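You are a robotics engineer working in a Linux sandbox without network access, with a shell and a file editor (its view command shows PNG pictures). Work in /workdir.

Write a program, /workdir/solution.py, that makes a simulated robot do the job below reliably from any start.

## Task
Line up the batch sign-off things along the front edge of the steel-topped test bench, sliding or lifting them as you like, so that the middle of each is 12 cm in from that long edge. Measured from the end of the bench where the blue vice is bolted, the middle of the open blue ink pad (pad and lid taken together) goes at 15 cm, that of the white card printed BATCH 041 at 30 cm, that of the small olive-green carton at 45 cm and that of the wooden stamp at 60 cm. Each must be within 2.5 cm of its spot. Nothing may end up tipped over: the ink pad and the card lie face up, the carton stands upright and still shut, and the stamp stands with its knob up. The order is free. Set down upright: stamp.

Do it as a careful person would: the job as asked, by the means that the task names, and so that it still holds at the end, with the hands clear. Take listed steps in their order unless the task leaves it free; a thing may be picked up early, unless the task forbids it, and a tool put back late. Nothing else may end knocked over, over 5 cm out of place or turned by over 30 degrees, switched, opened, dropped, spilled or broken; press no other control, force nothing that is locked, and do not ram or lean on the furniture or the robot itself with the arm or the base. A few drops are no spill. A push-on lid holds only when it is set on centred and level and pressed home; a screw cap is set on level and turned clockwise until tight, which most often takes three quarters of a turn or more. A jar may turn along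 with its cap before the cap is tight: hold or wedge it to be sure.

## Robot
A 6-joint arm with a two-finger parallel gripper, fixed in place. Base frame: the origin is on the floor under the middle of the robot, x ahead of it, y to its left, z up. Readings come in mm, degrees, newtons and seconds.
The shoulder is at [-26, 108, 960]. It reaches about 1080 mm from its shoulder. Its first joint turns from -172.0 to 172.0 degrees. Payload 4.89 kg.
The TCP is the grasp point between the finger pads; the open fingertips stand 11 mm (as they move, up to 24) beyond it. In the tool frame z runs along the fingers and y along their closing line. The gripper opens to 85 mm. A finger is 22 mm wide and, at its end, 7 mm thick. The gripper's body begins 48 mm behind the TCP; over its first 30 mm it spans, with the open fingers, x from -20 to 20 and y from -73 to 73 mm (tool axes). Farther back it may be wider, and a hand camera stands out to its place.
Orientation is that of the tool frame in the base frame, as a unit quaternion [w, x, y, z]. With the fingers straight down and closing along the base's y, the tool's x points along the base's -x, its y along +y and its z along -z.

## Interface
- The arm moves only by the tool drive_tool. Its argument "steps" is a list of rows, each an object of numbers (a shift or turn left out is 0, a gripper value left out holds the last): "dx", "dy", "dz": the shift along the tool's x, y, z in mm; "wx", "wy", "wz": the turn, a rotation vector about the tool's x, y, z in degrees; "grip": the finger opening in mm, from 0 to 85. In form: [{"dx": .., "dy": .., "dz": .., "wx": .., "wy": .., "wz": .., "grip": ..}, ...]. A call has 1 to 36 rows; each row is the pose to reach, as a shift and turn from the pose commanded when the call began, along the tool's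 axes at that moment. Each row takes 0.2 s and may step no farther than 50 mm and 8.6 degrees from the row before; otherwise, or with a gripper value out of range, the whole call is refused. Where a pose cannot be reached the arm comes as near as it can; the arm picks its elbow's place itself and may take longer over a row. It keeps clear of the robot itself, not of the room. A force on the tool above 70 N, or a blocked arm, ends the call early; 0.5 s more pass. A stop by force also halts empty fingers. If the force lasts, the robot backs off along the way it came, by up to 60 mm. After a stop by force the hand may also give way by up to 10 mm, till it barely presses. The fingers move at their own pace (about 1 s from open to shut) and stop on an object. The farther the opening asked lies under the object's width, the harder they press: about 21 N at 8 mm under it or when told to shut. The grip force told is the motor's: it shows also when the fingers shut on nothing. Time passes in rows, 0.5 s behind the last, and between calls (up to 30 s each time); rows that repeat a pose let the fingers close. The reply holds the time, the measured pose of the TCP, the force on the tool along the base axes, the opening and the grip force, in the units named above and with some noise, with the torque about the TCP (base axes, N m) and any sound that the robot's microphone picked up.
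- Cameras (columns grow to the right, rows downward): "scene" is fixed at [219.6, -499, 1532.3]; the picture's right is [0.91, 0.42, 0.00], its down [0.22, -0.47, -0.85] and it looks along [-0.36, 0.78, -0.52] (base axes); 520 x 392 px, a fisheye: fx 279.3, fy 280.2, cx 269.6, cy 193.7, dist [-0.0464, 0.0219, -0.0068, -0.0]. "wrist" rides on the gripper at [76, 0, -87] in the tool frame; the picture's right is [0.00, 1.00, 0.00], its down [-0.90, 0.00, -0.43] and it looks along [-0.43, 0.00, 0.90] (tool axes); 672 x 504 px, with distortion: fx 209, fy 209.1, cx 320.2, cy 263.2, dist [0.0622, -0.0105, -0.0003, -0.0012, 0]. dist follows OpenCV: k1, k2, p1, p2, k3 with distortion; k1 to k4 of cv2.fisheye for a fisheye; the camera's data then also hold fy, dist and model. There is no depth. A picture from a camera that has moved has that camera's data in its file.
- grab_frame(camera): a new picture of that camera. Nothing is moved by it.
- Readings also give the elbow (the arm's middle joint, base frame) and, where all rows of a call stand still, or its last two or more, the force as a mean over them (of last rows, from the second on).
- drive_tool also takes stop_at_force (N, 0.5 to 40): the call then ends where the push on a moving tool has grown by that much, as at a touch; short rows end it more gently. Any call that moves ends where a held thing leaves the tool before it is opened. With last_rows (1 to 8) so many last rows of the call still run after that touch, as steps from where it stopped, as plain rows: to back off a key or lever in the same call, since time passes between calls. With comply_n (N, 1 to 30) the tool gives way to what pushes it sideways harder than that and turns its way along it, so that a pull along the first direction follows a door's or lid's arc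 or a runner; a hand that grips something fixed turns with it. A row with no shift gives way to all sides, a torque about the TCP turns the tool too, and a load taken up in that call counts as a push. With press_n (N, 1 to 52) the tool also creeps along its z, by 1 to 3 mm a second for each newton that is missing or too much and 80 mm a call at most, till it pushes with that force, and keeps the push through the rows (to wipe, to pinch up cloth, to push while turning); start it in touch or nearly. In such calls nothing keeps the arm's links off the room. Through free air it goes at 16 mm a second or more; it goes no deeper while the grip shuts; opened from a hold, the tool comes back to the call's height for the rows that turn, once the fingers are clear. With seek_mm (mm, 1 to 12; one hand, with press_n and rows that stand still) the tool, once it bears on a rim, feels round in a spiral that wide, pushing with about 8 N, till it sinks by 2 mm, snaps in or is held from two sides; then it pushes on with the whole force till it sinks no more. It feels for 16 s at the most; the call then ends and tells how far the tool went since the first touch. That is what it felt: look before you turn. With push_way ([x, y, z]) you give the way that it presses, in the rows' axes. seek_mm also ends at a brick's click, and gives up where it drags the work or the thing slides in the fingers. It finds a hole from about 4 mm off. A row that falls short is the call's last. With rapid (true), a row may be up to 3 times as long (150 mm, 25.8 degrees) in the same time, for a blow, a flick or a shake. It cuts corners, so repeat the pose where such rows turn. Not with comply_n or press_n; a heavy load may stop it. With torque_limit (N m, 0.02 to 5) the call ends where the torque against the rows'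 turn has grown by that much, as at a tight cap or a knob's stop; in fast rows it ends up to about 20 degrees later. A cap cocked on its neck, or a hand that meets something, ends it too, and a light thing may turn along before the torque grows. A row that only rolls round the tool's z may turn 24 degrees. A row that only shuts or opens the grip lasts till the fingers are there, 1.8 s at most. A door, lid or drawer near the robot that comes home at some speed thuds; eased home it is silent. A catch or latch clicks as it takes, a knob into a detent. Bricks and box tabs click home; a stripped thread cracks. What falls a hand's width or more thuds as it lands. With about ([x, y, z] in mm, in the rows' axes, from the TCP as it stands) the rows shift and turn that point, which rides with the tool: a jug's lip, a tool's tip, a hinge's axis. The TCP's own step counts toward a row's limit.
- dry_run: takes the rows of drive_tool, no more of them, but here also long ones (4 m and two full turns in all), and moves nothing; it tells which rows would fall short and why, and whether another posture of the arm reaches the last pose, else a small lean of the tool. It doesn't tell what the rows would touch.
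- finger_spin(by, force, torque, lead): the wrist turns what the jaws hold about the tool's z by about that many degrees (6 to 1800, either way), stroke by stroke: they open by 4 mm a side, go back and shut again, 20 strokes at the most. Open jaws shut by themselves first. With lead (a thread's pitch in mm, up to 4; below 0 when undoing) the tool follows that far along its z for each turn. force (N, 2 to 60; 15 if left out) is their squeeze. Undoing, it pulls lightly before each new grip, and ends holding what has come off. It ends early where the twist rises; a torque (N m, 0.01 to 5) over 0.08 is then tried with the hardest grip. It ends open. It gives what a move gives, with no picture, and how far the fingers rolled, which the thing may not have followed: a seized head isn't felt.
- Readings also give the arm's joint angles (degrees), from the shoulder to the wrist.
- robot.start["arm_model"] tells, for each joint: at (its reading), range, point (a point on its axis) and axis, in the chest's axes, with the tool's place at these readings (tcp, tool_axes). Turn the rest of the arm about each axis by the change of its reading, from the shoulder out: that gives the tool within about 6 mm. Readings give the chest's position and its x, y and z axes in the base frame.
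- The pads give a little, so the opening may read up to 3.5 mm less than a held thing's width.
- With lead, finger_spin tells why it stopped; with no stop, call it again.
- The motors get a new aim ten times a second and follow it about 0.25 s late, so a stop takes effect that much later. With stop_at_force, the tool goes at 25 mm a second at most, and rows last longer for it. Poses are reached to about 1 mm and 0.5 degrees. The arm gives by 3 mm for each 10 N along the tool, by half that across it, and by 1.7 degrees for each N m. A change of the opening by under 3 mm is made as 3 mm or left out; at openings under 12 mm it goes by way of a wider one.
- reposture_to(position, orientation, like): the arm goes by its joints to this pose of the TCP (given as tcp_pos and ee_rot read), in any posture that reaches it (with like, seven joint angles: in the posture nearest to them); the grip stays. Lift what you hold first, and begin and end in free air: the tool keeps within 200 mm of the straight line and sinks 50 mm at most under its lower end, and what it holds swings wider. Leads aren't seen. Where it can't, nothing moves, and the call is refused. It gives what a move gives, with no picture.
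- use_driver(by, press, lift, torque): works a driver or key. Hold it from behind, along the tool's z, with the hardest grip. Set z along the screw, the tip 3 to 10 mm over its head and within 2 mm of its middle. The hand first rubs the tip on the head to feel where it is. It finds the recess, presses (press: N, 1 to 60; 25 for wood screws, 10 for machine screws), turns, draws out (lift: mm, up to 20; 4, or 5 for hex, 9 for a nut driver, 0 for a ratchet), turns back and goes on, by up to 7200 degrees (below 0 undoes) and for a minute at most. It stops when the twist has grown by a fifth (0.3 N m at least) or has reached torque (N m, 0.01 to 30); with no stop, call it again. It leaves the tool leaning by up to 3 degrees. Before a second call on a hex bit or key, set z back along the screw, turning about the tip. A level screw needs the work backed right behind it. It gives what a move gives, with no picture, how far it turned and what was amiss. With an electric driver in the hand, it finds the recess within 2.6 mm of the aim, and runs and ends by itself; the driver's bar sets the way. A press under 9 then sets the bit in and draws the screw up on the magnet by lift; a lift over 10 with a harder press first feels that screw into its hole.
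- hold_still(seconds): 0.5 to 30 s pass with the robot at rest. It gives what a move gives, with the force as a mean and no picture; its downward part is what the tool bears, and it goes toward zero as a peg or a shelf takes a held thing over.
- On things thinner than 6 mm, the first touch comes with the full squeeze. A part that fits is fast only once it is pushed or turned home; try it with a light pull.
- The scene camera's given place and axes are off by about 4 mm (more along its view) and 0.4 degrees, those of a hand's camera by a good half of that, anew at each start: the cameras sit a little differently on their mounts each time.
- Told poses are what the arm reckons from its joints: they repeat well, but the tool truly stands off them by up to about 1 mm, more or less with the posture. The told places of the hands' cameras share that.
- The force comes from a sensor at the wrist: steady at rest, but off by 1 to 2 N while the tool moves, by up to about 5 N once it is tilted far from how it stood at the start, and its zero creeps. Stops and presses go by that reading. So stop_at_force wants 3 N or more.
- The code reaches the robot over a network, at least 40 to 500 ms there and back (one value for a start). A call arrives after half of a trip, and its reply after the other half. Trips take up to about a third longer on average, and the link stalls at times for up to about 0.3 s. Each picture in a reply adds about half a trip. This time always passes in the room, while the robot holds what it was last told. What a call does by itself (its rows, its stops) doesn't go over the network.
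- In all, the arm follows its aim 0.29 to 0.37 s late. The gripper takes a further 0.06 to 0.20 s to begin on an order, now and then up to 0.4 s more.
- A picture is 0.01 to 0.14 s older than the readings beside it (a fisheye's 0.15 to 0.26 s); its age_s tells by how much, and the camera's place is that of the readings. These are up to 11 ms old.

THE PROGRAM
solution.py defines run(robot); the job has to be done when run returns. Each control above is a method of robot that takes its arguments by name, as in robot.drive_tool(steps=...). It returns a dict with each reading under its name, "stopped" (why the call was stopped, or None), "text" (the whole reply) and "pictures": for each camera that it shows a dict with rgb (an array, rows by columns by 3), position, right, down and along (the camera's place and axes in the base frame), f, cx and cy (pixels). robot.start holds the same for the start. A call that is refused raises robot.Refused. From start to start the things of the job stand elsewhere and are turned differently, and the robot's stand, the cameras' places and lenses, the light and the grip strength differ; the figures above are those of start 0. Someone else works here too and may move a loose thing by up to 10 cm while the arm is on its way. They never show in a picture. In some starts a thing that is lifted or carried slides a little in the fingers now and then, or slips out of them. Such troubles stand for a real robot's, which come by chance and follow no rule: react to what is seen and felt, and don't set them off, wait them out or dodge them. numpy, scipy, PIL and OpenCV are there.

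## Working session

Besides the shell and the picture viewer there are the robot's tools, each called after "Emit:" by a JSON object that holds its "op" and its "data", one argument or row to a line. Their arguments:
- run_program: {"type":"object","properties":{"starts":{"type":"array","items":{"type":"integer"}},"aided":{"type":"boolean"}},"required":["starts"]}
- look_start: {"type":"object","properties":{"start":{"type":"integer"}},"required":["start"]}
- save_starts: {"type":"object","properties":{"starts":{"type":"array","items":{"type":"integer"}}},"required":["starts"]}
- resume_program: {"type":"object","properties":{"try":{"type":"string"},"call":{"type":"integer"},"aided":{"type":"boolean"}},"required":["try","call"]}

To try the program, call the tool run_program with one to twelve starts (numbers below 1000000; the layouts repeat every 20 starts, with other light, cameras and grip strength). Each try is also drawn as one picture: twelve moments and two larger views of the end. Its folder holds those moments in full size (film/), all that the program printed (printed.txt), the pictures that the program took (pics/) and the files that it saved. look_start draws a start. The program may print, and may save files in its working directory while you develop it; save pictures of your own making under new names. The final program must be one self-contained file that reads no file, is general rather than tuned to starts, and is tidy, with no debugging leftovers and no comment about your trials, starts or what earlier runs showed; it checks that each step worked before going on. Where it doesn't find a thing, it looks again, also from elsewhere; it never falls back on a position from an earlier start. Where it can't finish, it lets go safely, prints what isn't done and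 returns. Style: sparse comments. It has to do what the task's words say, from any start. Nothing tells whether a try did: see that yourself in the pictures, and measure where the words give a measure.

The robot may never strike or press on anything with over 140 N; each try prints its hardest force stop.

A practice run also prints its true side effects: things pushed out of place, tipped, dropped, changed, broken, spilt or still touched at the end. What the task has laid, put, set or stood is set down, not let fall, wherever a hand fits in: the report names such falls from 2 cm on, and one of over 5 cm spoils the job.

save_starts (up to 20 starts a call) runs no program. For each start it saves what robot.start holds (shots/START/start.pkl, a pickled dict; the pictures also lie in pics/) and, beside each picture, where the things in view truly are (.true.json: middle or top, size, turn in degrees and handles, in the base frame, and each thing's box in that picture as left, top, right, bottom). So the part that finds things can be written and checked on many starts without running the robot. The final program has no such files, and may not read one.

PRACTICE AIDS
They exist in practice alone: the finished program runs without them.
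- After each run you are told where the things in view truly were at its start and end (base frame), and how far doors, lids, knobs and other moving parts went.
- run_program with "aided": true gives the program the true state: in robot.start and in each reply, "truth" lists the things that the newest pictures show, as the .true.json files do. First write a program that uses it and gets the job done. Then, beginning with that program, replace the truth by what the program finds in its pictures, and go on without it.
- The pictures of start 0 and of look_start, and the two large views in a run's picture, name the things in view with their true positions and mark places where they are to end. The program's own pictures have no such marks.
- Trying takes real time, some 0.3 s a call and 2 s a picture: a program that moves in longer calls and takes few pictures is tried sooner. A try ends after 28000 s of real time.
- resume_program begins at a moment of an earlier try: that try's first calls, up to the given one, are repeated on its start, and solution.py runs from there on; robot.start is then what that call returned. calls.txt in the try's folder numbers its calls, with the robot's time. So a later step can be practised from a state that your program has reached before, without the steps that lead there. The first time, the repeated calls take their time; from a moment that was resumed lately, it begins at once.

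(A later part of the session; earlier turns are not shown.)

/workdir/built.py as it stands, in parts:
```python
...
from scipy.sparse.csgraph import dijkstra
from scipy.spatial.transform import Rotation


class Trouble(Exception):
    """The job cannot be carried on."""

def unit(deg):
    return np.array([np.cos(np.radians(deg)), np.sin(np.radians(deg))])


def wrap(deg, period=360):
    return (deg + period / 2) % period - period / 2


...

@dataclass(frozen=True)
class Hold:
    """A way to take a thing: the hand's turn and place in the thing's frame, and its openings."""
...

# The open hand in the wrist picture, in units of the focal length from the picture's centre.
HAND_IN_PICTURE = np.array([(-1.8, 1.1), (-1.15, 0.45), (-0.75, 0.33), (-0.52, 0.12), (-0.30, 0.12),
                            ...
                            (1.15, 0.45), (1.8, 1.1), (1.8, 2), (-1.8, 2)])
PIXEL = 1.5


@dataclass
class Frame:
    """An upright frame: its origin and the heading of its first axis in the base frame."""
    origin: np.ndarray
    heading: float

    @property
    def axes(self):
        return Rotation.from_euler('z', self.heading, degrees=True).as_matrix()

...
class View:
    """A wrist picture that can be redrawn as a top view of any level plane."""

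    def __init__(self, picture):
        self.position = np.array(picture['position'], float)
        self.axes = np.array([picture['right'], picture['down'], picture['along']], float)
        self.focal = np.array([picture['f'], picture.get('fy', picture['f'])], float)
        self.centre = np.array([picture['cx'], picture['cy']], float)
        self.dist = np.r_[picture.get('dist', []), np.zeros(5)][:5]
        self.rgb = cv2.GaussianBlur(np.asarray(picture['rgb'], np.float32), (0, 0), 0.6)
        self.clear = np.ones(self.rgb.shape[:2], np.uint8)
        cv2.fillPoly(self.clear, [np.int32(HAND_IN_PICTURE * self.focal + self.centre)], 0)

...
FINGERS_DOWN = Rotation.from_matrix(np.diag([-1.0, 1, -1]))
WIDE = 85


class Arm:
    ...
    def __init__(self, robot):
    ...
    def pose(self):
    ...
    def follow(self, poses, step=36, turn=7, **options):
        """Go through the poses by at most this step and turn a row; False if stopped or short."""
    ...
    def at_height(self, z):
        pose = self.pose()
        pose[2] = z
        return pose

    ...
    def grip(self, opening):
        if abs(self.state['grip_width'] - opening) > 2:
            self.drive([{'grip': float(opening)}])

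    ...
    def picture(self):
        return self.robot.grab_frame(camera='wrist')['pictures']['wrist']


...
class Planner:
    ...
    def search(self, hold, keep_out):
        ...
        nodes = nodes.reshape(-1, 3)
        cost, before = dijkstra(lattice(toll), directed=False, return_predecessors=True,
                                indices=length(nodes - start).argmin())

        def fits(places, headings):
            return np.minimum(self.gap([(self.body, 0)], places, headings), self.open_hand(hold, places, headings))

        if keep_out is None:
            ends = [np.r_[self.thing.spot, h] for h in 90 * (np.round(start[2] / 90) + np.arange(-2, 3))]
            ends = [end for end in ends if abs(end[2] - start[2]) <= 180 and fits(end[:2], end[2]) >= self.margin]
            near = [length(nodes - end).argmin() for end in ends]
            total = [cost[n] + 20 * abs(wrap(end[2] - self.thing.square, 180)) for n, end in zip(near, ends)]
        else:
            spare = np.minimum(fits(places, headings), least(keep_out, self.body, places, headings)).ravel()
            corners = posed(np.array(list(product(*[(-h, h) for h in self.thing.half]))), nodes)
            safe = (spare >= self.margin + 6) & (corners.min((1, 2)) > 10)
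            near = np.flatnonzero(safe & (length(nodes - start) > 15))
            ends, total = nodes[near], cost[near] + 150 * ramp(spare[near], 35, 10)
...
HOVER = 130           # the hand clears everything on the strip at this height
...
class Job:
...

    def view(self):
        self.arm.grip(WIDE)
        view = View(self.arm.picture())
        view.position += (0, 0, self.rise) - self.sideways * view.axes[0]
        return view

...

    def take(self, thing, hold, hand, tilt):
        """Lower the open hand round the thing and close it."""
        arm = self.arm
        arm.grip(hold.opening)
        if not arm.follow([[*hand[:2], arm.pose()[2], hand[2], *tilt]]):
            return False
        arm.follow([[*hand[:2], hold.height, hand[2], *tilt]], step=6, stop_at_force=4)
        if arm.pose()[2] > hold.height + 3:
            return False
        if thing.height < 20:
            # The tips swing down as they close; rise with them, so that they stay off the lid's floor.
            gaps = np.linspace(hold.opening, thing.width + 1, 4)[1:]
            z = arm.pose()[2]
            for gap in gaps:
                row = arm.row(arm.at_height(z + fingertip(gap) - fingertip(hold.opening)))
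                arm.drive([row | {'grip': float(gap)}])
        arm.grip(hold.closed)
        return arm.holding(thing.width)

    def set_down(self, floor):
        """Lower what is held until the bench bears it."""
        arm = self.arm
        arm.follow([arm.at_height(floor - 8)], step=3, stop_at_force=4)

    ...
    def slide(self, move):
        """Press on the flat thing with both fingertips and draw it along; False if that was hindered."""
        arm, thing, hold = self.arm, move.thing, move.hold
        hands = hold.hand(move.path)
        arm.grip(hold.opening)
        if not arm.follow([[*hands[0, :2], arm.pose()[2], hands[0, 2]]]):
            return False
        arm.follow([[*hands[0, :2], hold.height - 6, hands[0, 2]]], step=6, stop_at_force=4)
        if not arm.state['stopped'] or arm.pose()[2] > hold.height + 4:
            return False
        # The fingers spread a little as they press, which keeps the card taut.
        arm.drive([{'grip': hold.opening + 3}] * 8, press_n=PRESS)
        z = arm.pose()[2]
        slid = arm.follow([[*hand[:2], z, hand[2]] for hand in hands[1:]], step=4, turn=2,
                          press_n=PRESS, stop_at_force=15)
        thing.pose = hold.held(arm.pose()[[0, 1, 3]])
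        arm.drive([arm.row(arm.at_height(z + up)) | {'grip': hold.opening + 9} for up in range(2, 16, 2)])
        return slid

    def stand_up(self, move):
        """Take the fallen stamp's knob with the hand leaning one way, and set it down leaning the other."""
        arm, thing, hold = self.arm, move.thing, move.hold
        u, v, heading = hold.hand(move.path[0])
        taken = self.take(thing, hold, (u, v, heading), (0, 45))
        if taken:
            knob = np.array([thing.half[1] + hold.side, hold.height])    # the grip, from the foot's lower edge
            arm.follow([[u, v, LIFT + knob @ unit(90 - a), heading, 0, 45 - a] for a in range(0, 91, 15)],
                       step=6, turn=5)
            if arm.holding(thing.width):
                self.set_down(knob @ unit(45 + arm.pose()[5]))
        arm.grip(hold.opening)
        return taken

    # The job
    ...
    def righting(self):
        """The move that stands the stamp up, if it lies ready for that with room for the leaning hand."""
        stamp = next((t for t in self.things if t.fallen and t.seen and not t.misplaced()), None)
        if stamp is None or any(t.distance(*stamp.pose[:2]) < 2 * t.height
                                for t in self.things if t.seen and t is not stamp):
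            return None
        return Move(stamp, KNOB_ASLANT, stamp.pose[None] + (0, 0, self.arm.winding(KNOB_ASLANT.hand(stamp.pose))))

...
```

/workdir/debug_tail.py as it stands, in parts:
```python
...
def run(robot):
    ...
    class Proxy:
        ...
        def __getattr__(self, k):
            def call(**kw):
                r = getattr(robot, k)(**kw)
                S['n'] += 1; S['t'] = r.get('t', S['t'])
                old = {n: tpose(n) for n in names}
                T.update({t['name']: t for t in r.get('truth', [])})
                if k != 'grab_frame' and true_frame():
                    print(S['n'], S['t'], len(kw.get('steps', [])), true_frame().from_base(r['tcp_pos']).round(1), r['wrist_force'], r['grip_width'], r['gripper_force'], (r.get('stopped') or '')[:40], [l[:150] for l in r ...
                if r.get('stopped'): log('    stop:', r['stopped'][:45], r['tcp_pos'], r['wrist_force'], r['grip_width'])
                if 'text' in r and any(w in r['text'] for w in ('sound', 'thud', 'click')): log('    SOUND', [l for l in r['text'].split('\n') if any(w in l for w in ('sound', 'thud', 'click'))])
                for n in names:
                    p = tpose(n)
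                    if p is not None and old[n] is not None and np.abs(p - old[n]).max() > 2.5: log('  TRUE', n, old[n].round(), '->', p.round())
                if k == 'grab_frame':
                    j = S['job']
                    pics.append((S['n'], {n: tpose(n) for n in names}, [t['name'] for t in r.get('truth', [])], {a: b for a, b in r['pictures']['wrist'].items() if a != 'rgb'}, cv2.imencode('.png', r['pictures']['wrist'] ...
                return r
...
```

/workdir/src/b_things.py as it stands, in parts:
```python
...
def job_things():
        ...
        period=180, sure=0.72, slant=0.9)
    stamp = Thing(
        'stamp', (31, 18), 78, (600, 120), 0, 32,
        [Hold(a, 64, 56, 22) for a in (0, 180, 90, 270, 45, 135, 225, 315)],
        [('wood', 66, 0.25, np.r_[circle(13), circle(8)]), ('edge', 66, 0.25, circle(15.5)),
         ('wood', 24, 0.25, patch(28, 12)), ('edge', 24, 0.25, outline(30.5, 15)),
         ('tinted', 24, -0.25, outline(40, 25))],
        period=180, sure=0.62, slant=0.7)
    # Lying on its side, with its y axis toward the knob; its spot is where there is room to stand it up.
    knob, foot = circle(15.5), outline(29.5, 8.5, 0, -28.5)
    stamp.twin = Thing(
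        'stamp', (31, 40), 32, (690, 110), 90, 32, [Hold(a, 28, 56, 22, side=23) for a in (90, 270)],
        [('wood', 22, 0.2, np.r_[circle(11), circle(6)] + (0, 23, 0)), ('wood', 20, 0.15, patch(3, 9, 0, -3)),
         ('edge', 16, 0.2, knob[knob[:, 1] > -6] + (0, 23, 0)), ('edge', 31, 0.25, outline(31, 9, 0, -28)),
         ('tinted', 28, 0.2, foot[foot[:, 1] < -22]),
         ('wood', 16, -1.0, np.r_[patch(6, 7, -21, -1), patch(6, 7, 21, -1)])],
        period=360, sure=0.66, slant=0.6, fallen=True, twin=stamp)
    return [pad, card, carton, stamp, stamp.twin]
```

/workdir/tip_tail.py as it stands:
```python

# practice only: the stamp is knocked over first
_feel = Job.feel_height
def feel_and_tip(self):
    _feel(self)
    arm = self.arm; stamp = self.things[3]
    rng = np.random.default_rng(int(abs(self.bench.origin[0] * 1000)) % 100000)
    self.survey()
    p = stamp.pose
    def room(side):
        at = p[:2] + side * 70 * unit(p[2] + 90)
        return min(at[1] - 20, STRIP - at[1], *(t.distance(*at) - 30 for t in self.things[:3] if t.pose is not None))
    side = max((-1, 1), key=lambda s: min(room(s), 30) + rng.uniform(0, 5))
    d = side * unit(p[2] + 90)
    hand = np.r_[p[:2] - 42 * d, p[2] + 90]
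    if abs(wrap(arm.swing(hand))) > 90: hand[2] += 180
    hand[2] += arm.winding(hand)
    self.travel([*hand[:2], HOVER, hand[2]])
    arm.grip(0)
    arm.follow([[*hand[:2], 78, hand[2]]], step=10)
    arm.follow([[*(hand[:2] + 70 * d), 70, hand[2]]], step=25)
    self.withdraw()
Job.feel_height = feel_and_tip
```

```bash
cd /workdir && for s in 0 11; do echo == $s; grep -E "stamp|take|set_down|stop" runs/015_start$s/dbg.txt | sed 's/ink pad.*| carton[^|]*|//' | cut -c1-190 | tail -32; done; tail -22 runs/015_start11/states.txt | cut -c1-240
```

```text
== 0
 72  169.9 survey  stamp none | stamp [836  94 310] e(-1,0,-0)
 80  186.4 take True 65.5 49.3 16.0 [-1.0, -0.2, 3.7]
 83  193.7     stop: stopped in row 8: the force on the tool chang [594.9, 380.1, 884.0] [-0.3, 0.5, 1.2] 49.3
 83  193.7 set_down dz -0.1 49.3
 90  207.7 survey  stamp none | stamp [836  94 310] e(-1,1,0)
 90  207.7 choose 0.1s ('stamp', 90, 56, [[836, 94, -50], [690, 110, -90]]) None
 94  216.4 approach True stamp [838  96 310] e(2,3,-0)
 98  225.2 take True 27.7 31.2 20.5 [-0.4, 0.2, 0.5]
 99  227.4   TRUE stamp [839.  92. -49.  89.  -1.] -> [838.  91. -49.  89.  11.]
100  231.1   TRUE stamp [838.  91. -49.  89.  11.] -> [689. 107. -88.  89.  11.]
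101  233.4     stop: stopped in row 8: the force on the tool chang [773.4, 185.7, 846.3] [-0.4, 0.3, 2.2] 31.2
101  233.4   TRUE stamp [689. 107. -88.  89.  11.] -> [689. 107. -88.  89.  -1.]
101  233.4 set_down dz 0.0 31.2
108  247.4 survey  stamp none | stamp [686 110 272] e(-2,1,0)
108  247.4 choose 0.0s ('stamp', 90, 56, [[686, 110, -88]]) None
112  256.8 approach True stamp [689 109 271] e(2,1,-1)
116  267.0 take True 27.8 31.2 20.0 [0.8, 1.1, 2.0]
117  272.6   TRUE stamp [688. 107. -88.  89.  -1.] -> [734. 106. -90.   2.   8.]
118  274.8     stop: stopped in row 7: the force on the tool chang [777.5, 180.1, 893.1] [0.5, 0.3, 2.3] 30.7
118  274.8   TRUE stamp [734. 106. -90.   2.   8.] -> [734. 106. -90.   1.   0.]
118  274.8 set_down dz 3.5 30.7
125  288.6 survey  stamp [729 109  90] e(-2,1,-0) | stamp none
125  288.6 choose 0.1s ('stamp', 0, 56, [[729, 109, 90], [600, 120, 0]]) None
129  295.9 approach True stamp [731 108  89] e(-1,0,-1)
133  304.9 take True 63.7 31.2 20.6 [0.0, 0.6, 1.2]
134  307.0   TRUE stamp [733. 107. -90.   1.   0.] -> [733. 107. -90.   2.  12.]
135  312.5   TRUE stamp [733. 107. -90.   2.  12.] -> [ 603.  118. -179.    2.   11.]
136  314.7     stop: stopped in row 8: the force on the tool chang [701.4, 273.7, 882.6] [-0.2, 0.2, 2.0] 31.2
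136  314.7   TRUE stamp [ 603.  118. -179.    2.   11.] -> [ 603.  118. -179.    2.    0.]
136  314.7 set_down dz 0.3 31.2
143  329.7 survey  stamp [600 119   1] e(-1,1,-0) | stamp none
143  329.7 FINAL  stamp 5 tilt 0 | stamp 87 tilt 0 pics 36 cpu 15
== 11
 13   34.2     stop: stopped in row 21: the force on the tool chan [414.4, 594.6, 843.7] [-0.2, -0.4, 1.1] 29.6
 21   49.6 survey  stamp [832  29 127] e(0,-4,-3) | stamp none
 25   60.8   TRUE stamp [835.  26. -50.   0.   0.] -> [875.  59. -50.  89.  -1.]
 33   75.7 survey  stamp none | stamp [871  61 313] e(-1,-5,3)
 40   92.7     stop: stopped in row 11: the force on the tool chan [630.5, 456.3, 840.1] [0.5, -0.3, 0.7] 56.0
 42   98.0     stop: stopped in row 11: the force on the tool chan [647.1, 480.9, 839.5] [-0.5, -0.2, 3.6] 59.7
 51  114.9 survey  stamp none | stamp [871  62 310] e(-1,-4,0)
 58  133.0     stop: stopped in row 11: the force on the tool chan [617.8, 546.6, 842.4] [-0.2, 0.0, 0.7] 56.4
 70  165.8 survey  stamp none | stamp [871  62 310] e(-1,-4,0)
 80  186.0 take True 21.0 76.0 44.1 [-0.5, 0.2, 1.6]
 84  204.1     stop: stopped in row 7: the force on the tool chang [461.2, 645.5, 840.4] [0.2, -0.5, -0.4] 76.0
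 84  204.1 set_down dz 0.4 76.0
 92  218.8 survey  stamp none | stamp [871  62 310] e(-2,-4,0)
 99  235.9     stop: stopped in row 11: the force on the tool chan [657.8, 615.8, 842.3] [-0.4, -0.7, 0.5] 56.0
111  269.5 survey  stamp none | stamp [870  62 310] e(-2,-4,0)
119  285.7 take True 65.0 48.5 24.6 [0.0, 0.2, 0.0]
122  292.9     stop: stopped in row 7: the force on the tool chang [698.4, 411.2, 884.1] [0.2, -0.4, 0.0] 48.5
122  292.9 set_down dz 0.1 48.5
129  306.9 survey  stamp none | stamp [871  62 310] e(-2,-4,0)
129  306.9 choose 0.1s ('stamp', 90, 56, [[871, 62, -50], [761, 102, -80], [690, 110, -90]]) None
137  325.1 approach True stamp [871  62 310] e(-2,-4,0)
141  336.2 take True 28.9 31.2 33.9 [-0.3, -0.3, 0.1]
142  338.2   TRUE stamp [875.  58. -51.  89.  -1.] -> [875.  58. -51.  89.  10.]
143  342.3   TRUE stamp [875.  58. -51.  89.  10.] -> [696. 103. -91.  89.  11.]
144  344.6     stop: stopped in row 8: the force on the tool chang [875.9, 217.5, 847.6] [0.5, -0.2, -0.1] 31.2
144  344.6   TRUE stamp [696. 103. -91.  89.  11.] -> [696. 103. -91.  90.  -1.]
144  344.6 set_down dz -0.3 31.2
151  358.4 survey  stamp none | stamp [692 107 269] e(-1,-3,0)
151  358.4 choose 0.0s ('stamp', 90, 56, [[692, 107, -91]]) None
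155  367.8 approach True stamp [693 111 269] e(0,1,0)
157  372.1 take False 64.9 56.4 0.0 [0.2, -0.4, 0.7]
161  378.2 FINAL  stamp 97 tilt 89 | stamp 9 tilt 89 pics 42 cpu 19
135 321.2 11 [822.4  50.1 199.1] [-0.5, -0.1, -0.5] 85.1 0.1  []
137 325.1 11 [891.3  69.5 129.7] [-1.0, 0.3, -0.1] 85.1 0.0  []
138 326.7 1 [891.4  69.6 129.8] [-0.9, 0.2, -0.2] 56.4 0.0  []
139 328.4 4 [891.3  70.6 129.3] [-0.5, 0.0, -0.1] 56.4 0.1  []
140 333.9 21 [891.3  70.5  27.6] [-0.4, -0.4, 0.0] 56.4 0.1  []
141 336.2 1 [891.4  70.4  27.9] [-0.3, -0.3, 0.1] 31.2 33.9  []
142 338.2 6 [891.4  70.1  39. ] [-0.4, -0.6, -0.5] 31.2 33.6  []
143 342.3 16 [715.5 102.2  40. ] [0.0, -0.1, -1.4] 31.2 33.9  []
144 344.6 10 [715.9 102.8  27.6] [0.5, -0.2, -0.1] 31.2 34.1 stopped in row 8: the force on the tool  []
145 346.4 1 [715.9 102.8  27.6] [0.0, -0.2, -0.7] 56.4 0.0  []
146 349.1 9 [715.8 102.6 129. ] [-0.6, 0.2, -1.3] 56.4 0.1  []
147 353.2 16 [683.7 139.2 199.1] [0.4, -0.5, -0.6] 56.4 0.0  []
148 354.7 1 [683.8 139.1 199. ] [0.2, -0.6, -0.4] 85.1 0.1  []
150 358.4 10 [454.1 166.2 200.4] [0.2, -0.7, -0.7] 85.1 0.1  []
152 363.1 16 [727.  100.6 128.3] [0.0, 0.3, 0.3] 85.1 0.0  []
154 367.8 14 [726.4 100.6  64.4] [0.6, -0.4, 0.2] 85.1 0.0  []
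156 369.8 1 [726.4 100.6  64.5] [0.6, -0.2, 0.2] 56.4 0.0  []
157 372.1 10 [724.9 101.   63.9] [0.2, -0.4, 0.7] 56.4 0.0  ['out of reach, approached as far as the arm can: row 6 (row 6: joint 3 at its end (1 is at the shoulder); short by 3.0 mm and 7.0 degrees)']
158 373.6 7 [723.7 100.3  79. ] [-0.1, -0.4, 0.8] 56.4 0.0  ['out of reach, approached as far as the arm can: row 3 (row 3: joint 3 at its end (1 is at the shoulder); short by 17.0 mm and 0.0 degrees)']
159 375.1 6 [722.8  97.6  96. ] [-0.2, -0.2, 0.4] 56.4 0.0  ['out of reach, approached as far as the arm can: row 3 (row 3: joint 3 at its end (1 is at the shoulder); short by 17.0 mm and 0.0 degrees)']
160 376.7 5 [721.2  96.  111.3] [-0.3, -0.1, 0.1] 56.4 0.1  ['out of reach, approached as far as the arm can: row 3 (row 3: joint 3 at its end (1 is at the shoulder); short by 12.0 mm and 0.0 degrees)']
161 378.2 4 [720.1  95.2 123.9] [-0.4, -0.9, 0.8] 56.4 0.0  ['out of reach, approached as far as the arm can: row 3 (row 3: joint 3 at its end (1 is at the shoulder); short by 5.0 mm and 0.0 degrees)']
```

View /workdir/runs/015_start11/film.png

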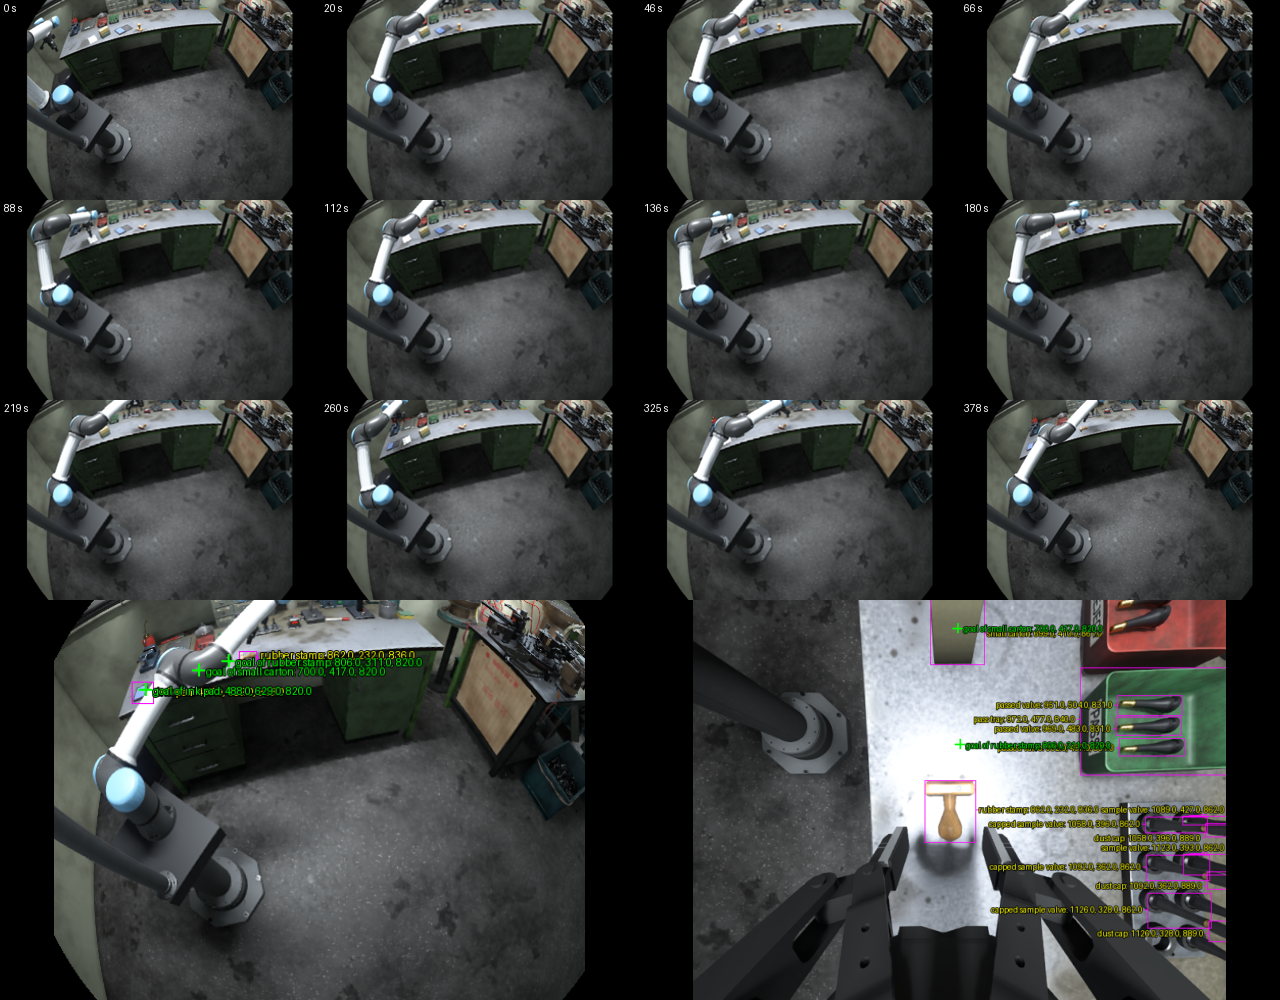

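```bash
cd /workdir && awk '$1>=33 && $1<=62' runs/015_start11/dbg.txt | cut -c1-200; awk '$1>=34 && $1<=44' runs/015_start11/states.txt | cut -c1-120
python3 - <<'E'
p='src/b_things.py'
s=open(p).read()
s=s.replace("(690, 110), 90, 32,","(660, 95), 60, 32,")
s=s.replace("""    # Lying on its side, with its y axis toward the knob; its spot is where there is room to stand it up.
""","""    # On its side, its y axis toward the knob. At its spot it lies across the arm's reach, ready to be stood up.
""")
open(p,'w').write(s)
p='src/e_plan.py'
s=open(p).read()
s=s.replace("""            ends = [np.r_[self.thing.spot, h] for h in 90 * (np.round(start[2] / 90) + np.arange(-2, 3))]
""","""            nearest = start[2] - wrap(start[2] - self.thing.square, 90)
            ends = [np.r_[self.thing.spot, nearest + turn] for turn in range(-180, 181, 90)]
""")
open(p,'w').write(s)
p='src/f_job.py'
s=open(p).read()
s=s.replace("< 2 * t.height","< 1.6 * t.height")
s=s.replace("""                self.set_down(knob @ unit(45 + arm.pose()[5]))
        arm.grip(hold.opening)
""","""                self.set_down(knob @ unit(45 + arm.pose()[5]))
        arm.grip(hold.opening)
        arm.follow([arm.at_height(HOVER - 15), [u, v, HOVER, heading]], step=20)
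""")
open(p,'w').write(s)
E
./build.sh; cat built.py tip_tail.py debug_tail.py > solution.py
```

```text
 33   75.7 survey ink pad [686 104 115] e(-0,-3,-0) | batch card [371 100  20] e(-0,-3,-0) | carton [506  89  30] e(-2,-3,0) | stamp none | stamp [871  61 313] e(-1,-5,3)
 33   75.7 choose 1.3s ('batch card', 0, 56, [[371, 100, 20], [361, 160, 35], [361, 240, 95]]) PARK for ink pad
 37   85.8 approach True batch card [370 104  20] e(-1,1,0)
 40   92.7     stop: stopped in row 11: the force on the tool chan [630.5, 456.3, 840.1] [0.5, -0.3, 0.7] 56.0
 40   92.7   TRUE batch card [374.  97.  20.   0.   0.] -> [299. 153.  20.   0.   0.]
 42   98.0     stop: stopped in row 11: the force on the tool chan [647.1, 480.9, 839.5] [-0.5, -0.2, 3.6] 59.7
 51  114.9 survey ink pad [686 104 115] e(0,-3,-0) | batch card [295 157  20] e(-1,-3,0) | carton [510  89  30] e(2,-3,0) | stamp none | stamp [871  62 310] e(-1,-4,0)
 51  114.9 choose 1.2s ('batch card', 180, 56, [[295, 157, 20], [275, 227, -85], [275, 237, -85]]) PARK for ink pad
 55  126.1 approach True batch card [298 159  20] e(2,-0,0)
 58  133.0     stop: stopped in row 11: the force on the tool chan [617.8, 546.6, 842.4] [-0.2, 0.0, 0.7] 56.4
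 60  142.2   TRUE batch card [299. 153.  20.   0.   0.] -> [288. 190. -34.   0.   0.]
 61  148.9   TRUE batch card [288. 190. -34.   0.   0.] -> [280. 231. -80.   0.   0.]
34 81.2 14 [373.4  94.1 128.9] [-0.2, 0.0, -0.3] 85.1 0.1  []
36 85.8 14 [373.5  94.5  64.5] [-0.2, 0.0, 0.0] 85.1 0.0  []
38 87.9 1 [373.6  94.7  63.4] [-0.1, 0.3, 0.3] 56.0 0.0  []
39 89.6 4 [373.1  96.9  63.6] [-0.2, -0.2, -0.2] 56.0 0.1  []
40 92.7 11 [373.5  98.1  20.1] [0.5, -0.3, 0.7] 56.0 0.1 stopped in row 11: the force on the tool []
41 95.2 8 [373.4  99.1  18.9] [-2.4, -0.9, 14.3] 60.0 4.2  []
42 98.0 24 [367.8 127.3  19.5] [-0.5, -0.2, 3.6] 59.7 0.6 stopped in row 11: the force on the tool []
43 100.2 7 [367.8 126.7  31.6] [0.4, 0.0, -0.7] 65.2 0.0  []
44 102.7 8 [367.8 127.1 128.9] [0.0, -0.4, -1.0] 65.2 0.0  []
```

```bash
cd /workdir && python3 - <<'E'
p='src/c_vision.py'
s=open(p).read()
a=s.index("# The open hand in the wrist picture"); b=s.index("@dataclass\nclass Frame")
s=s[:a]+'''PIXEL = 1.5


def hand_in_picture(opening):
    """The hand's outline in the wrist picture, in units of the focal length from the picture's centre."""
    inner, tip = opening / 243 - 0.05, 0.05 + opening / 1215
    half = np.array([(inner, 0.64), (inner, tip), (inner + 0.22, tip), (inner + 0.45, 0.33), (inner + 0.85, 0.45),
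                     (1.8, 1.1), (1.8, 2)])
    return np.r_[half, half[::-1] * (-1, 1)]


'''+s[b:]
s=s.replace("def __init__(self, picture):","def __init__(self, picture, opening=WIDE):")
s=s.replace("HAND_IN_PICTURE * self.focal","hand_in_picture(opening) * self.focal")
open(p,'w').write(s)
p='src/d_arm.py'
s=open(p).read()
s=s.replace("WIDE = 85\n","")
open(p,'w').write(s)
p='src/a_head.py'
s=open(p).read()
s=s.replace("""import Rotation

""","""import Rotation

WIDE = 85             # the full opening of the fingers

""")
open(p,'w').write(s)
p='src/f_job.py'
s=open(p).read()
s=s.replace("""    def view(self):
        self.arm.grip(WIDE)
        view = View(self.arm.picture())
""","""    def view(self, opening=WIDE):
        self.arm.grip(opening)
        view = View(self.arm.picture(), opening)
""")
s=s.replace("""    def take(self, thing, hold, hand, tilt):""","""    def still_there(self, thing, hold):
        self.view(hold.opening)
        return True

    def take(self, thing, hold, hand, tilt):""")
s=s.replace("""        if arm.pose()[2] > hold.height + 3:
""","""        if arm.pose()[2] > hold.height + 3 or not self.still_there(thing, hold):
""")
s=s.replace("""        if not arm.state['stopped'] or arm.pose()[2] > hold.height + 4:
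""","""        if not arm.state['stopped'] or arm.pose()[2] > hold.height + 4 or not self.still_there(thing, hold):
""")
open(p,'w').write(s)
s=open('debug_tail.py').read()
s=s.replace("{a: b for a, b in r['pictures']['wrist'].items() if a != 'rgb'}","{a: b for a, b in r['pictures']['wrist'].items() if a != 'rgb'} | {'opening': j.arm.state['grip_width']}")
open('debug_tail.py','w').write(s)
E
./build.sh; cat built.py tip_tail.py debug_tail.py > solution.py; python3 -c "import built"
```

```text
(no output)
```

Emit:
{"op": "run_program", "data": {
  "starts": [11,3,15,18,26,24,9,12],
  "aided": true
}}

```text
start 11: the program ran to its end; ended at 470 s after 202 calls; force stops 0; side effects: none; picture: runs/016_start11/film.png
truly, at the start (base frame, mm): ink pad middle [855.0, 235.0, 828.0], turned -110.0 degrees; batch card middle [630.0, 455.0, 821.0], turned -115.0 degrees; small carton middle [719.0, 350.0, 861.0], turned -105.0 degrees; rubber stamp middle [906.0, 79.0, 859.0], turned -95.0 degrees
truly, at the end (base frame, mm): ink pad middle [487.0, 624.0, 828.0], turned -135.0 degrees; front of the test bench top [990.0, 142.0, 820.0], turned -135.0 degrees; batch card middle [595.0, 516.0, 821.0], turned -132.0 degrees; small carton middle [697.0, 412.0, 861.0], turned -135.0 degrees; rubber stamp middle [807.0, 303.0, 859.0], turned 135.0 degrees; small carton flap middle [697.0, 412.0, 904.0], turned to -0.0 degrees (shut 0.0, open 100.0); vice crank middle [590.0, 789.0, 914.0], turned to 0.0 degrees (shut 0.0, open 2520.0); bench scale tare button middle [795.0, 668.0, 839.0], slid to -0.0 (shut 0.0, open 2.0); rejected valve middle [857.0, 592.0, 831.0], turned -40.0 degrees; reject tray middle [880.0, 569.0, 840.0], turned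 -135.0 degrees; bench scale middle [817.0, 767.0, 829.0], turned -45.0 degrees; vice jaw middle [679.0, 877.0, 874.0], slid to 0.0 (shut 0.0, open 28.0); passed valve middle [951.0, 504.0, 831.0], turned -53.0 degrees; pass tray middle [972.0, 477.0, 840.0], turned -135.0 degrees; passed valve middle [969.0, 483.0, 831.0], turned -47.0 degrees; weighing bowl middle [976.0, 679.0, 848.0], turned -135.0 degrees
truly, parts that move: small carton flap turns from 0 (shut) to 100 (open) degrees: -0 at the start, -0 to -0 on the way, -0 at the end; vice crank turns from 0 (shut) to 2520 (open) degrees: 0 at the start, 0 to 0 on the way, 0 at the end; bench scale tare button slides from 0 (shut) to 2 (open) mm: -0 at the start, -0 to -0 on the way, -0 at the end; vice jaw slides from 0 (shut) to 28 (open) mm: 0 at the start, 0 to 0 on the way, 0 at the end; tally button slides from 0 (shut) to 4 (open) mm: -0 at the start, -0 to -0 on the way, -0 at the end; tally zero button slides from 0 (shut) to 4 (open) mm: -0 at the start, -0 to -0 on the way, -0 at the end; top bench drawer slides from 0 (shut) to 380 (open) mm: 0 at the start, 0 to 0 on the way, 0 at the end; middle bench drawer slides from 0 (shut) to 380 (open) mm: 0 at the start, 0 to 0 on the way, 0 at the end
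The ink pad is in place, 1 mm from its spot.
The batch card is in place, 3 mm from its spot.
The carton is in place, 4 mm from its spot.
The stamp is in place, 5 mm from its spot.

start 3: the program ran to its end; ended at 316 s after 151 calls; force stops 0; side effects: none; picture: runs/016_start3/film.png
truly, at the start (base frame, mm): ink pad middle [827.0, 333.0, 828.0], turned -110.0 degrees; front of the test bench top [955.0, 177.0, 820.0], turned -135.0 degrees; batch card middle [625.0, 612.0, 821.0], turned -115.0 degrees; small carton middle [742.0, 446.0, 861.0], turned -105.0 degrees; rubber stamp middle [788.0, 188.0, 859.0], turned -95.0 degrees; small carton flap middle [743.0, 446.0, 904.0], turned to -0.0 degrees (shut 0.0, open 100.0)
truly, at the end (base frame, mm): ink pad middle [452.0, 661.0, 828.0], turned -135.0 degrees; front of the test bench top [955.0, 177.0, 820.0], turned -135.0 degrees; batch card middle [560.0, 555.0, 821.0], turned -134.0 degrees; small carton middle [662.0, 448.0, 861.0], turned -135.0 degrees; rubber stamp middle [770.0, 341.0, 859.0], turned 136.0 degrees; vice crank middle [555.0, 824.0, 914.0], turned to 0.0 degrees (shut 0.0, open 2520.0); vice jaw middle [644.0, 913.0, 874.0], slid to 0.0 (shut 0.0, open 28.0); small carton flap middle [663.0, 448.0, 904.0], turned to -0.0 degrees (shut 0.0, open 100.0); bench scale middle [781.0, 803.0, 829.0], turned -45.0 degrees; rejected valve middle [835.0, 601.0, 831.0], turned -37.0 degrees; reject tray middle [845.0, 605.0, 840.0], turned -135.0 degrees; top bench drawer middle [628.0, 641.0, 615.0], slid to 0.0 (shut 0.0, open 380.0)
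truly, parts that move: small carton flap turns from 0 (shut) to 100 (open) degrees: -0 at the start, -0 to -0 on the way, -0 at the end; vice crank turns from 0 (shut) to 2520 (open) degrees: 0 at the start, 0 to 0 on the way, 0 at the end; bench scale tare button slides from 0 (shut) to 2 (open) mm: -0 at the start, -0 to -0 on the way, -0 at the end; vice jaw slides from 0 (shut) to 28 (open) mm: 0 at the start, 0 to 0 on the way, 0 at the end; tally button slides from 0 (shut) to 4 (open) mm: -0 at the start, -0 to -0 on the way, -0 at the end; tally zero button slides from 0 (shut) to 4 (open) mm: -0 at the start, -0 to -0 on the way, -0 at the end; top bench drawer slides from 0 (shut) to 380 (open) mm: 0 at the start, 0 to 0 on the way, 0 at the end; middle bench drawer slides from 0 (shut) to 380 (open) mm: 0 at the start, 0 to 0 on the way, 0 at the end
The ink pad is in place, 1 mm from its spot.
The batch card is in place, 4 mm from its spot.
The carton is in place, 3 mm from its spot.
The stamp is in place, 2 mm from its spot.

start 15: the program ran to its end; ended at 325 s after 150 calls; force stops 0; side effects: none; picture: runs/016_start15/film.png
truly, at the start (base frame, mm): ink pad middle [721.0, 297.0, 828.0], turned -110.0 degrees; front of the test bench top [849.0, 141.0, 820.0], turned -135.0 degrees; batch card middle [566.0, 588.0, 821.0], turned -115.0 degrees; small carton middle [636.0, 483.0, 861.0], turned -105.0 degrees; rubber stamp middle [805.0, 155.0, 859.0], turned -95.0 degrees
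truly, at the end (base frame, mm): ink pad middle [348.0, 622.0, 828.0], turned -135.0 degrees; front of the test bench top [849.0, 141.0, 820.0], turned -135.0 degrees; batch card middle [453.0, 519.0, 821.0], turned -135.0 degrees; small carton middle [558.0, 412.0, 861.0], turned -136.0 degrees; rubber stamp middle [665.0, 303.0, 859.0], turned 137.0 degrees; vice crank middle [449.0, 788.0, 914.0], turned to 0.0 degrees (shut 0.0, open 2520.0); vice jaw middle [538.0, 877.0, 874.0], slid to 0.0 (shut 0.0, open 28.0); small carton flap middle [558.0, 412.0, 904.0], turned to -0.0 degrees (shut 0.0, open 100.0); bench scale middle [675.0, 767.0, 829.0], turned -45.0 degrees; rejected valve middle [716.0, 592.0, 831.0], turned -40.0 degrees; rejected valve middle [729.0, 566.0, 831.0], turned -37.0 degrees; reject tray middle [739.0, 569.0, 840.0], turned -135.0 degrees
truly, parts that move: small carton flap turns from 0 (shut) to 100 (open) degrees: -0 at the start, -0 to -0 on the way, -0 at the end; bench scale tare button slides from 0 (shut) to 2 (open) mm: -0 at the start, -0 to -0 on the way, -0 at the end; vice crank turns from 0 (shut) to 2520 (open) degrees: 0 at the start, 0 to 0 on the way, 0 at the end; vice jaw slides from 0 (shut) to 28 (open) mm: 0 at the start, 0 to 0 on the way, 0 at the end; tally button slides from 0 (shut) to 4 (open) mm: -0 at the start, -0 to -0 on the way, -0 at the end; tally zero button slides from 0 (shut) to 4 (open) mm: -0 at the start, -0 to -0 on the way, -0 at the end
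The ink pad is in place, 2 mm from its spot.
The batch card is in place, 4 mm from its spot.
The carton is in place, 2 mm from its spot.
The stamp is in place, 3 mm from its spot.

start 18: the program ran to its end; ended at 387 s after 192 calls; force stops 0; side effects: none; picture: runs/016_start18/film.png
truly, at the start (base frame, mm): ink pad middle [810.0, 378.0, 828.0], turned -110.0 degrees; front of the test bench top [919.0, 212.0, 820.0], turned -135.0 degrees; batch card middle [621.0, 666.0, 821.0], turned -115.0 degrees; small carton middle [701.0, 504.0, 861.0], turned -105.0 degrees; rubber stamp middle [844.0, 209.0, 859.0], turned -95.0 degrees; small carton flap middle [701.0, 504.0, 904.0], turned to -0.0 degrees (shut 0.0, open 100.0)
truly, at the end (base frame, mm): ink pad middle [418.0, 694.0, 828.0], turned -136.0 degrees; front of the test bench top [919.0, 212.0, 820.0], turned -135.0 degrees; batch card middle [527.0, 597.0, 821.0], turned -136.0 degrees; small carton middle [629.0, 487.0, 861.0], turned -136.0 degrees; rubber stamp middle [737.0, 380.0, 859.0], turned 136.0 degrees; vice crank middle [520.0, 859.0, 914.0], turned to 0.0 degrees (shut 0.0, open 2520.0); vice jaw middle [608.0, 948.0, 874.0], slid to 0.0 (shut 0.0, open 28.0); small carton flap middle [629.0, 488.0, 904.0], turned to -0.0 degrees (shut 0.0, open 100.0); bench scale middle [746.0, 838.0, 829.0], turned -45.0 degrees; rejected valve middle [799.0, 636.0, 831.0], turned -37.0 degrees; reject tray middle [810.0, 640.0, 840.0], turned -135.0 degrees; top bench drawer middle [592.0, 676.0, 615.0], slid to 0.0 (shut 0.0, open 380.0)
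truly, parts that move: small carton flap turns from 0 (shut) to 100 (open) degrees: -0 at the start, -0 to -0 on the way, -0 at the end; bench scale tare button slides from 0 (shut) to 2 (open) mm: -0 at the start, -0 to -0 on the way, -0 at the end; vice crank turns from 0 (shut) to 2520 (open) degrees: 0 at the start, 0 to 0 on the way, 0 at the end; vice jaw slides from 0 (shut) to 28 (open) mm: 0 at the start, 0 to 0 on the way, 0 at the end; tally button slides from 0 (shut) to 4 (open) mm: -0 at the start, -0 to -0 on the way, -0 at the end; tally zero button slides from 0 (shut) to 4 (open) mm: -0 at the start, -0 to -0 on the way, -0 at the end; top bench drawer slides from 0 (shut) to 380 (open) mm: 0 at the start, 0 to 0 on the way, 0 at the end; top left parts drawer slides from 0 (shut) to 110 (open) mm: 0 at the start, 0 to 0 on the way, 0 at the end
The ink pad is in place, 1 mm from its spot.
The batch card is in place, 9 mm from its spot.
The carton is in place, 4 mm from its spot.
The stamp is in place, 2 mm from its spot.

start 26: the program ran to its end; ended at 420 s after 191 calls; force stops 0; side effects: none; picture: runs/016_start26/film.png
truly, at the start (base frame, mm): ink pad middle [745.0, 231.0, 828.0], turned -110.0 degrees; front of the test bench top [919.0, 142.0, 820.0], turned -135.0 degrees; batch card middle [587.0, 481.0, 821.0], turned -115.0 degrees; small carton middle [635.0, 345.0, 861.0], turned -105.0 degrees; rubber stamp middle [855.0, 50.0, 859.0], turned -95.0 degrees
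truly, at the end (base frame, mm): ink pad middle [418.0, 623.0, 828.0], turned -135.0 degrees; batch card middle [522.0, 516.0, 821.0], turned 39.0 degrees; small carton middle [628.0, 410.0, 861.0], turned -135.0 degrees; vice crank middle [520.0, 789.0, 914.0], turned to 0.0 degrees (shut 0.0, open 2520.0); vice jaw middle [608.0, 877.0, 874.0], slid to 0.0 (shut 0.0, open 28.0); small carton flap middle [628.0, 410.0, 904.0], turned to -0.0 degrees (shut 0.0, open 100.0); bench scale middle [746.0, 767.0, 829.0], turned -45.0 degrees; rejected valve middle [799.0, 566.0, 831.0], turned -37.0 degrees; reject tray middle [810.0, 569.0, 840.0], turned -135.0 degrees; top bench drawer middle [592.0, 605.0, 615.0], slid to 0.0 (shut 0.0, open 380.0)
truly, parts that move: small carton flap turns from 0 (shut) to 100 (open) degrees: -0 at the start, -0 to -0 on the way, -0 at the end; vice crank turns from 0 (shut) to 2520 (open) degrees: 0 at the start, 0 to 0 on the way, 0 at the end; bench scale tare button slides from 0 (shut) to 2 (open) mm: -0 at the start, -0 to -0 on the way, -0 at the end; vice jaw slides from 0 (shut) to 28 (open) mm: 0 at the start, 0 to 0 on the way, 0 at the end; tally button slides from 0 (shut) to 4 (open) mm: -0 at the start, -0 to -0 on the way, -0 at the end; tally zero button slides from 0 (shut) to 4 (open) mm: -0 at the start, -0 to -0 on the way, -0 at the end; gauge lifting knob slides from 0 (shut) to 40 (open) mm: -0 at the start, -0 to -0 on the way, -0 at the end; top bench drawer slides from 0 (shut) to 380 (open) mm: 0 at the start, 0 to 0 on the way, 0 at the end
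The ink pad is in place, 2 mm from its spot.
The batch card is in place, 3 mm from its spot.
The carton is in place, 3 mm from its spot.
The stamp is in place, 5 mm from its spot.

start 24: the program ran to its end; ended at 425 s after 166 calls; force stops 0; side effects: none; picture: runs/016_start24/film.png
truly, at the start (base frame, mm): ink pad middle [782.0, 229.0, 828.0], turned -110.0 degrees; front of the test bench top [884.0, 106.0, 820.0], turned -135.0 degrees; batch card middle [556.0, 476.0, 821.0], turned -115.0 degrees; small carton middle [672.0, 375.0, 861.0], turned -105.0 degrees; rubber stamp middle [849.0, 91.0, 859.0], turned -95.0 degrees; vice crank middle [484.0, 753.0, 914.0], turned to 0.0 degrees (shut 0.0, open 2520.0)
truly, at the end (base frame, mm): ink pad middle [382.0, 589.0, 828.0], turned -136.0 degrees; front of the test bench top [884.0, 106.0, 820.0], turned -135.0 degrees; batch card middle [491.0, 485.0, 821.0], turned -133.0 degrees; small carton middle [594.0, 381.0, 861.0], turned -136.0 degrees; rubber stamp middle [701.0, 273.0, 859.0], turned 135.0 degrees; vice crank middle [484.0, 753.0, 914.0], turned to 0.0 degrees (shut 0.0, open 2520.0); vice jaw middle [573.0, 842.0, 874.0], slid to 0.0 (shut 0.0, open 28.0); small carton flap middle [595.0, 381.0, 904.0], turned to -0.0 degrees (shut 0.0, open 100.0); bench scale middle [711.0, 732.0, 829.0], turned -45.0 degrees; rejected valve middle [764.0, 530.0, 831.0], turned -37.0 degrees; reject tray middle [774.0, 534.0, 840.0], turned -135.0 degrees; top bench drawer middle [557.0, 570.0, 615.0], slid to 0.0 (shut 0.0, open 380.0)
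truly, parts that move: vice crank turns from 0 (shut) to 2520 (open) degrees: 0 at the start, 0 to 0 on the way, 0 at the end; small carton flap turns from 0 (shut) to 100 (open) degrees: -0 at the start, -0 to -0 on the way, -0 at the end; bench scale tare button slides from 0 (shut) to 2 (open) mm: -0 at the start, -0 to -0 on the way, -0 at the end; vice jaw slides from 0 (shut) to 28 (open) mm: 0 at the start, 0 to 0 on the way, 0 at the end; tally button slides from 0 (shut) to 4 (open) mm: -0 at the start, -0 to -0 on the way, -0 at the end; tally zero button slides from 0 (shut) to 4 (open) mm: -0 at the start, -0 to -0 on the way, -0 at the end; top bench drawer slides from 0 (shut) to 380 (open) mm: 0 at the start, 0 to 0 on the way, 0 at the end; middle bench drawer slides from 0 (shut) to 380 (open) mm: 0 at the start, 0 to 0 on the way, 0 at the end
The ink pad is in place, 1 mm from its spot.
The batch card is in place, 4 mm from its spot.
The carton is in place, 4 mm from its spot.
The stamp is in place, 1 mm from its spot.

start 9: the program ran to its end; ended at 395 s after 169 calls; force stops 0; side effects: none; picture: runs/016_start9/film.png
truly, at the start (base frame, mm): ink pad middle [792.0, 269.0, 828.0], turned -110.0 degrees; front of the test bench top [919.0, 141.0, 820.0], turned -135.0 degrees; batch card middle [593.0, 550.0, 821.0], turned -115.0 degrees; small carton middle [707.0, 410.0, 861.0], turned -105.0 degrees; rubber stamp middle [873.0, 156.0, 859.0], turned -95.0 degrees; vice crank middle [520.0, 788.0, 914.0], turned to 0.0 degrees (shut 0.0, open 2520.0)
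truly, at the end (base frame, mm): ink pad middle [419.0, 626.0, 828.0], turned -135.0 degrees; front of the test bench top [919.0, 141.0, 820.0], turned -135.0 degrees; batch card middle [527.0, 521.0, 821.0], turned -134.0 degrees; small carton middle [628.0, 414.0, 861.0], turned -135.0 degrees; rubber stamp middle [737.0, 307.0, 859.0], turned 137.0 degrees; vice crank middle [520.0, 788.0, 914.0], turned to 0.0 degrees (shut 0.0, open 2520.0); vice jaw middle [609.0, 877.0, 874.0], slid to 0.0 (shut 0.0, open 28.0); small carton flap middle [628.0, 414.0, 904.0], turned to -0.0 degrees (shut 0.0, open 100.0); bench scale middle [746.0, 767.0, 829.0], turned -45.0 degrees; rejected valve middle [800.0, 566.0, 831.0], turned -37.0 degrees; reject tray middle [810.0, 569.0, 840.0], turned -135.0 degrees; top bench drawer middle [592.0, 605.0, 615.0], slid to 0.0 (shut 0.0, open 380.0)
truly, parts that move: vice crank turns from 0 (shut) to 2520 (open) degrees: 0 at the start, 0 to 0 on the way, 0 at the end; small carton flap turns from 0 (shut) to 100 (open) degrees: -0 at the start, -0 to -0 on the way, -0 at the end; bench scale tare button slides from 0 (shut) to 2 (open) mm: -0 at the start, -0 to -0 on the way, -0 at the end; vice jaw slides from 0 (shut) to 28 (open) mm: 0 at the start, 0 to 0 on the way, 0 at the end; tally button slides from 0 (shut) to 4 (open) mm: -0 at the start, -0 to -0 on the way, -0 at the end; tally zero button slides from 0 (shut) to 4 (open) mm: -0 at the start, -0 to -0 on the way, -0 at the end; top bench drawer slides from 0 (shut) to 380 (open) mm: 0 at the start, 0 to 0 on the way, 0 at the end; middle bench drawer slides from 0 (shut) to 380 (open) mm: 0 at the start, 0 to 0 on the way, 0 at the end
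The ink pad is in place, 1 mm from its spot.
The batch card is in place, 4 mm from its spot.
The carton is in place, 3 mm from its spot.
The stamp is in place, 1 mm from its spot.

start 12: the program ran to its end; ended at 478 s after 200 calls; force stops 0; side effects: none; picture: runs/016_start12/film.png
truly, at the start (base frame, mm): ink pad middle [792.0, 227.0, 828.0], turned -110.0 degrees; front of the test bench top [919.0, 71.0, 820.0], turned -135.0 degrees; batch card middle [582.0, 387.0, 821.0], turned -115.0 degrees; small carton middle [707.0, 340.0, 861.0], turned -105.0 degrees; rubber stamp middle [884.0, 16.0, 859.0], turned -95.0 degrees; small carton flap middle [707.0, 340.0, 904.0], turned to -0.0 degrees (shut 0.0, open 100.0); vice crank middle [520.0, 718.0, 914.0], turned to 0.0 degrees (shut 0.0, open 2520.0); bench scale tare button middle [724.0, 597.0, 839.0], slid to -0.0 (shut 0.0, open 2.0)
truly, at the end (base frame, mm): ink pad middle [416.0, 554.0, 828.0], turned -135.0 degrees; batch card middle [526.0, 452.0, 821.0], turned -135.0 degrees; small carton middle [628.0, 343.0, 861.0], turned -135.0 degrees; rubber stamp middle [736.0, 235.0, 859.0], turned 139.0 degrees; vice crank middle [520.0, 718.0, 914.0], turned to 0.0 degrees (shut 0.0, open 2520.0); vice jaw middle [608.0, 807.0, 874.0], slid to 0.0 (shut 0.0, open 28.0); small carton flap middle [628.0, 344.0, 904.0], turned to -0.0 degrees (shut 0.0, open 100.0); bench scale middle [746.0, 697.0, 829.0], turned -45.0 degrees; rejected valve middle [799.0, 495.0, 831.0], turned -37.0 degrees; reject tray middle [810.0, 499.0, 840.0], turned -135.0 degrees
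truly, parts that move: small carton flap turns from 0 (shut) to 100 (open) degrees: -0 at the start, -0 to -0 on the way, -0 at the end; vice crank turns from 0 (shut) to 2520 (open) degrees: 0 at the start, 0 to 0 on the way, 0 at the end; bench scale tare button slides from 0 (shut) to 2 (open) mm: -0 at the start, -0 to -0 on the way, -0 at the end; vice jaw slides from 0 (shut) to 28 (open) mm: 0 at the start, 0 to 0 on the way, 0 at the end; tally button slides from 0 (shut) to 4 (open) mm: -0 at the start, -0 to -0 on the way, -0 at the end; tally zero button slides from 0 (shut) to 4 (open) mm: -0 at the start, -0 to -0 on the way, -0 at the end; gauge lifting knob slides from 0 (shut) to 40 (open) mm: -0 at the start, -0 to -0 on the way, -0 at the end
The ink pad is in place, 1 mm from its spot.
The batch card is in place, 6 mm from its spot.
The carton is in place, 2 mm from its spot.
The stamp is in place, 2 mm from its spot.
```

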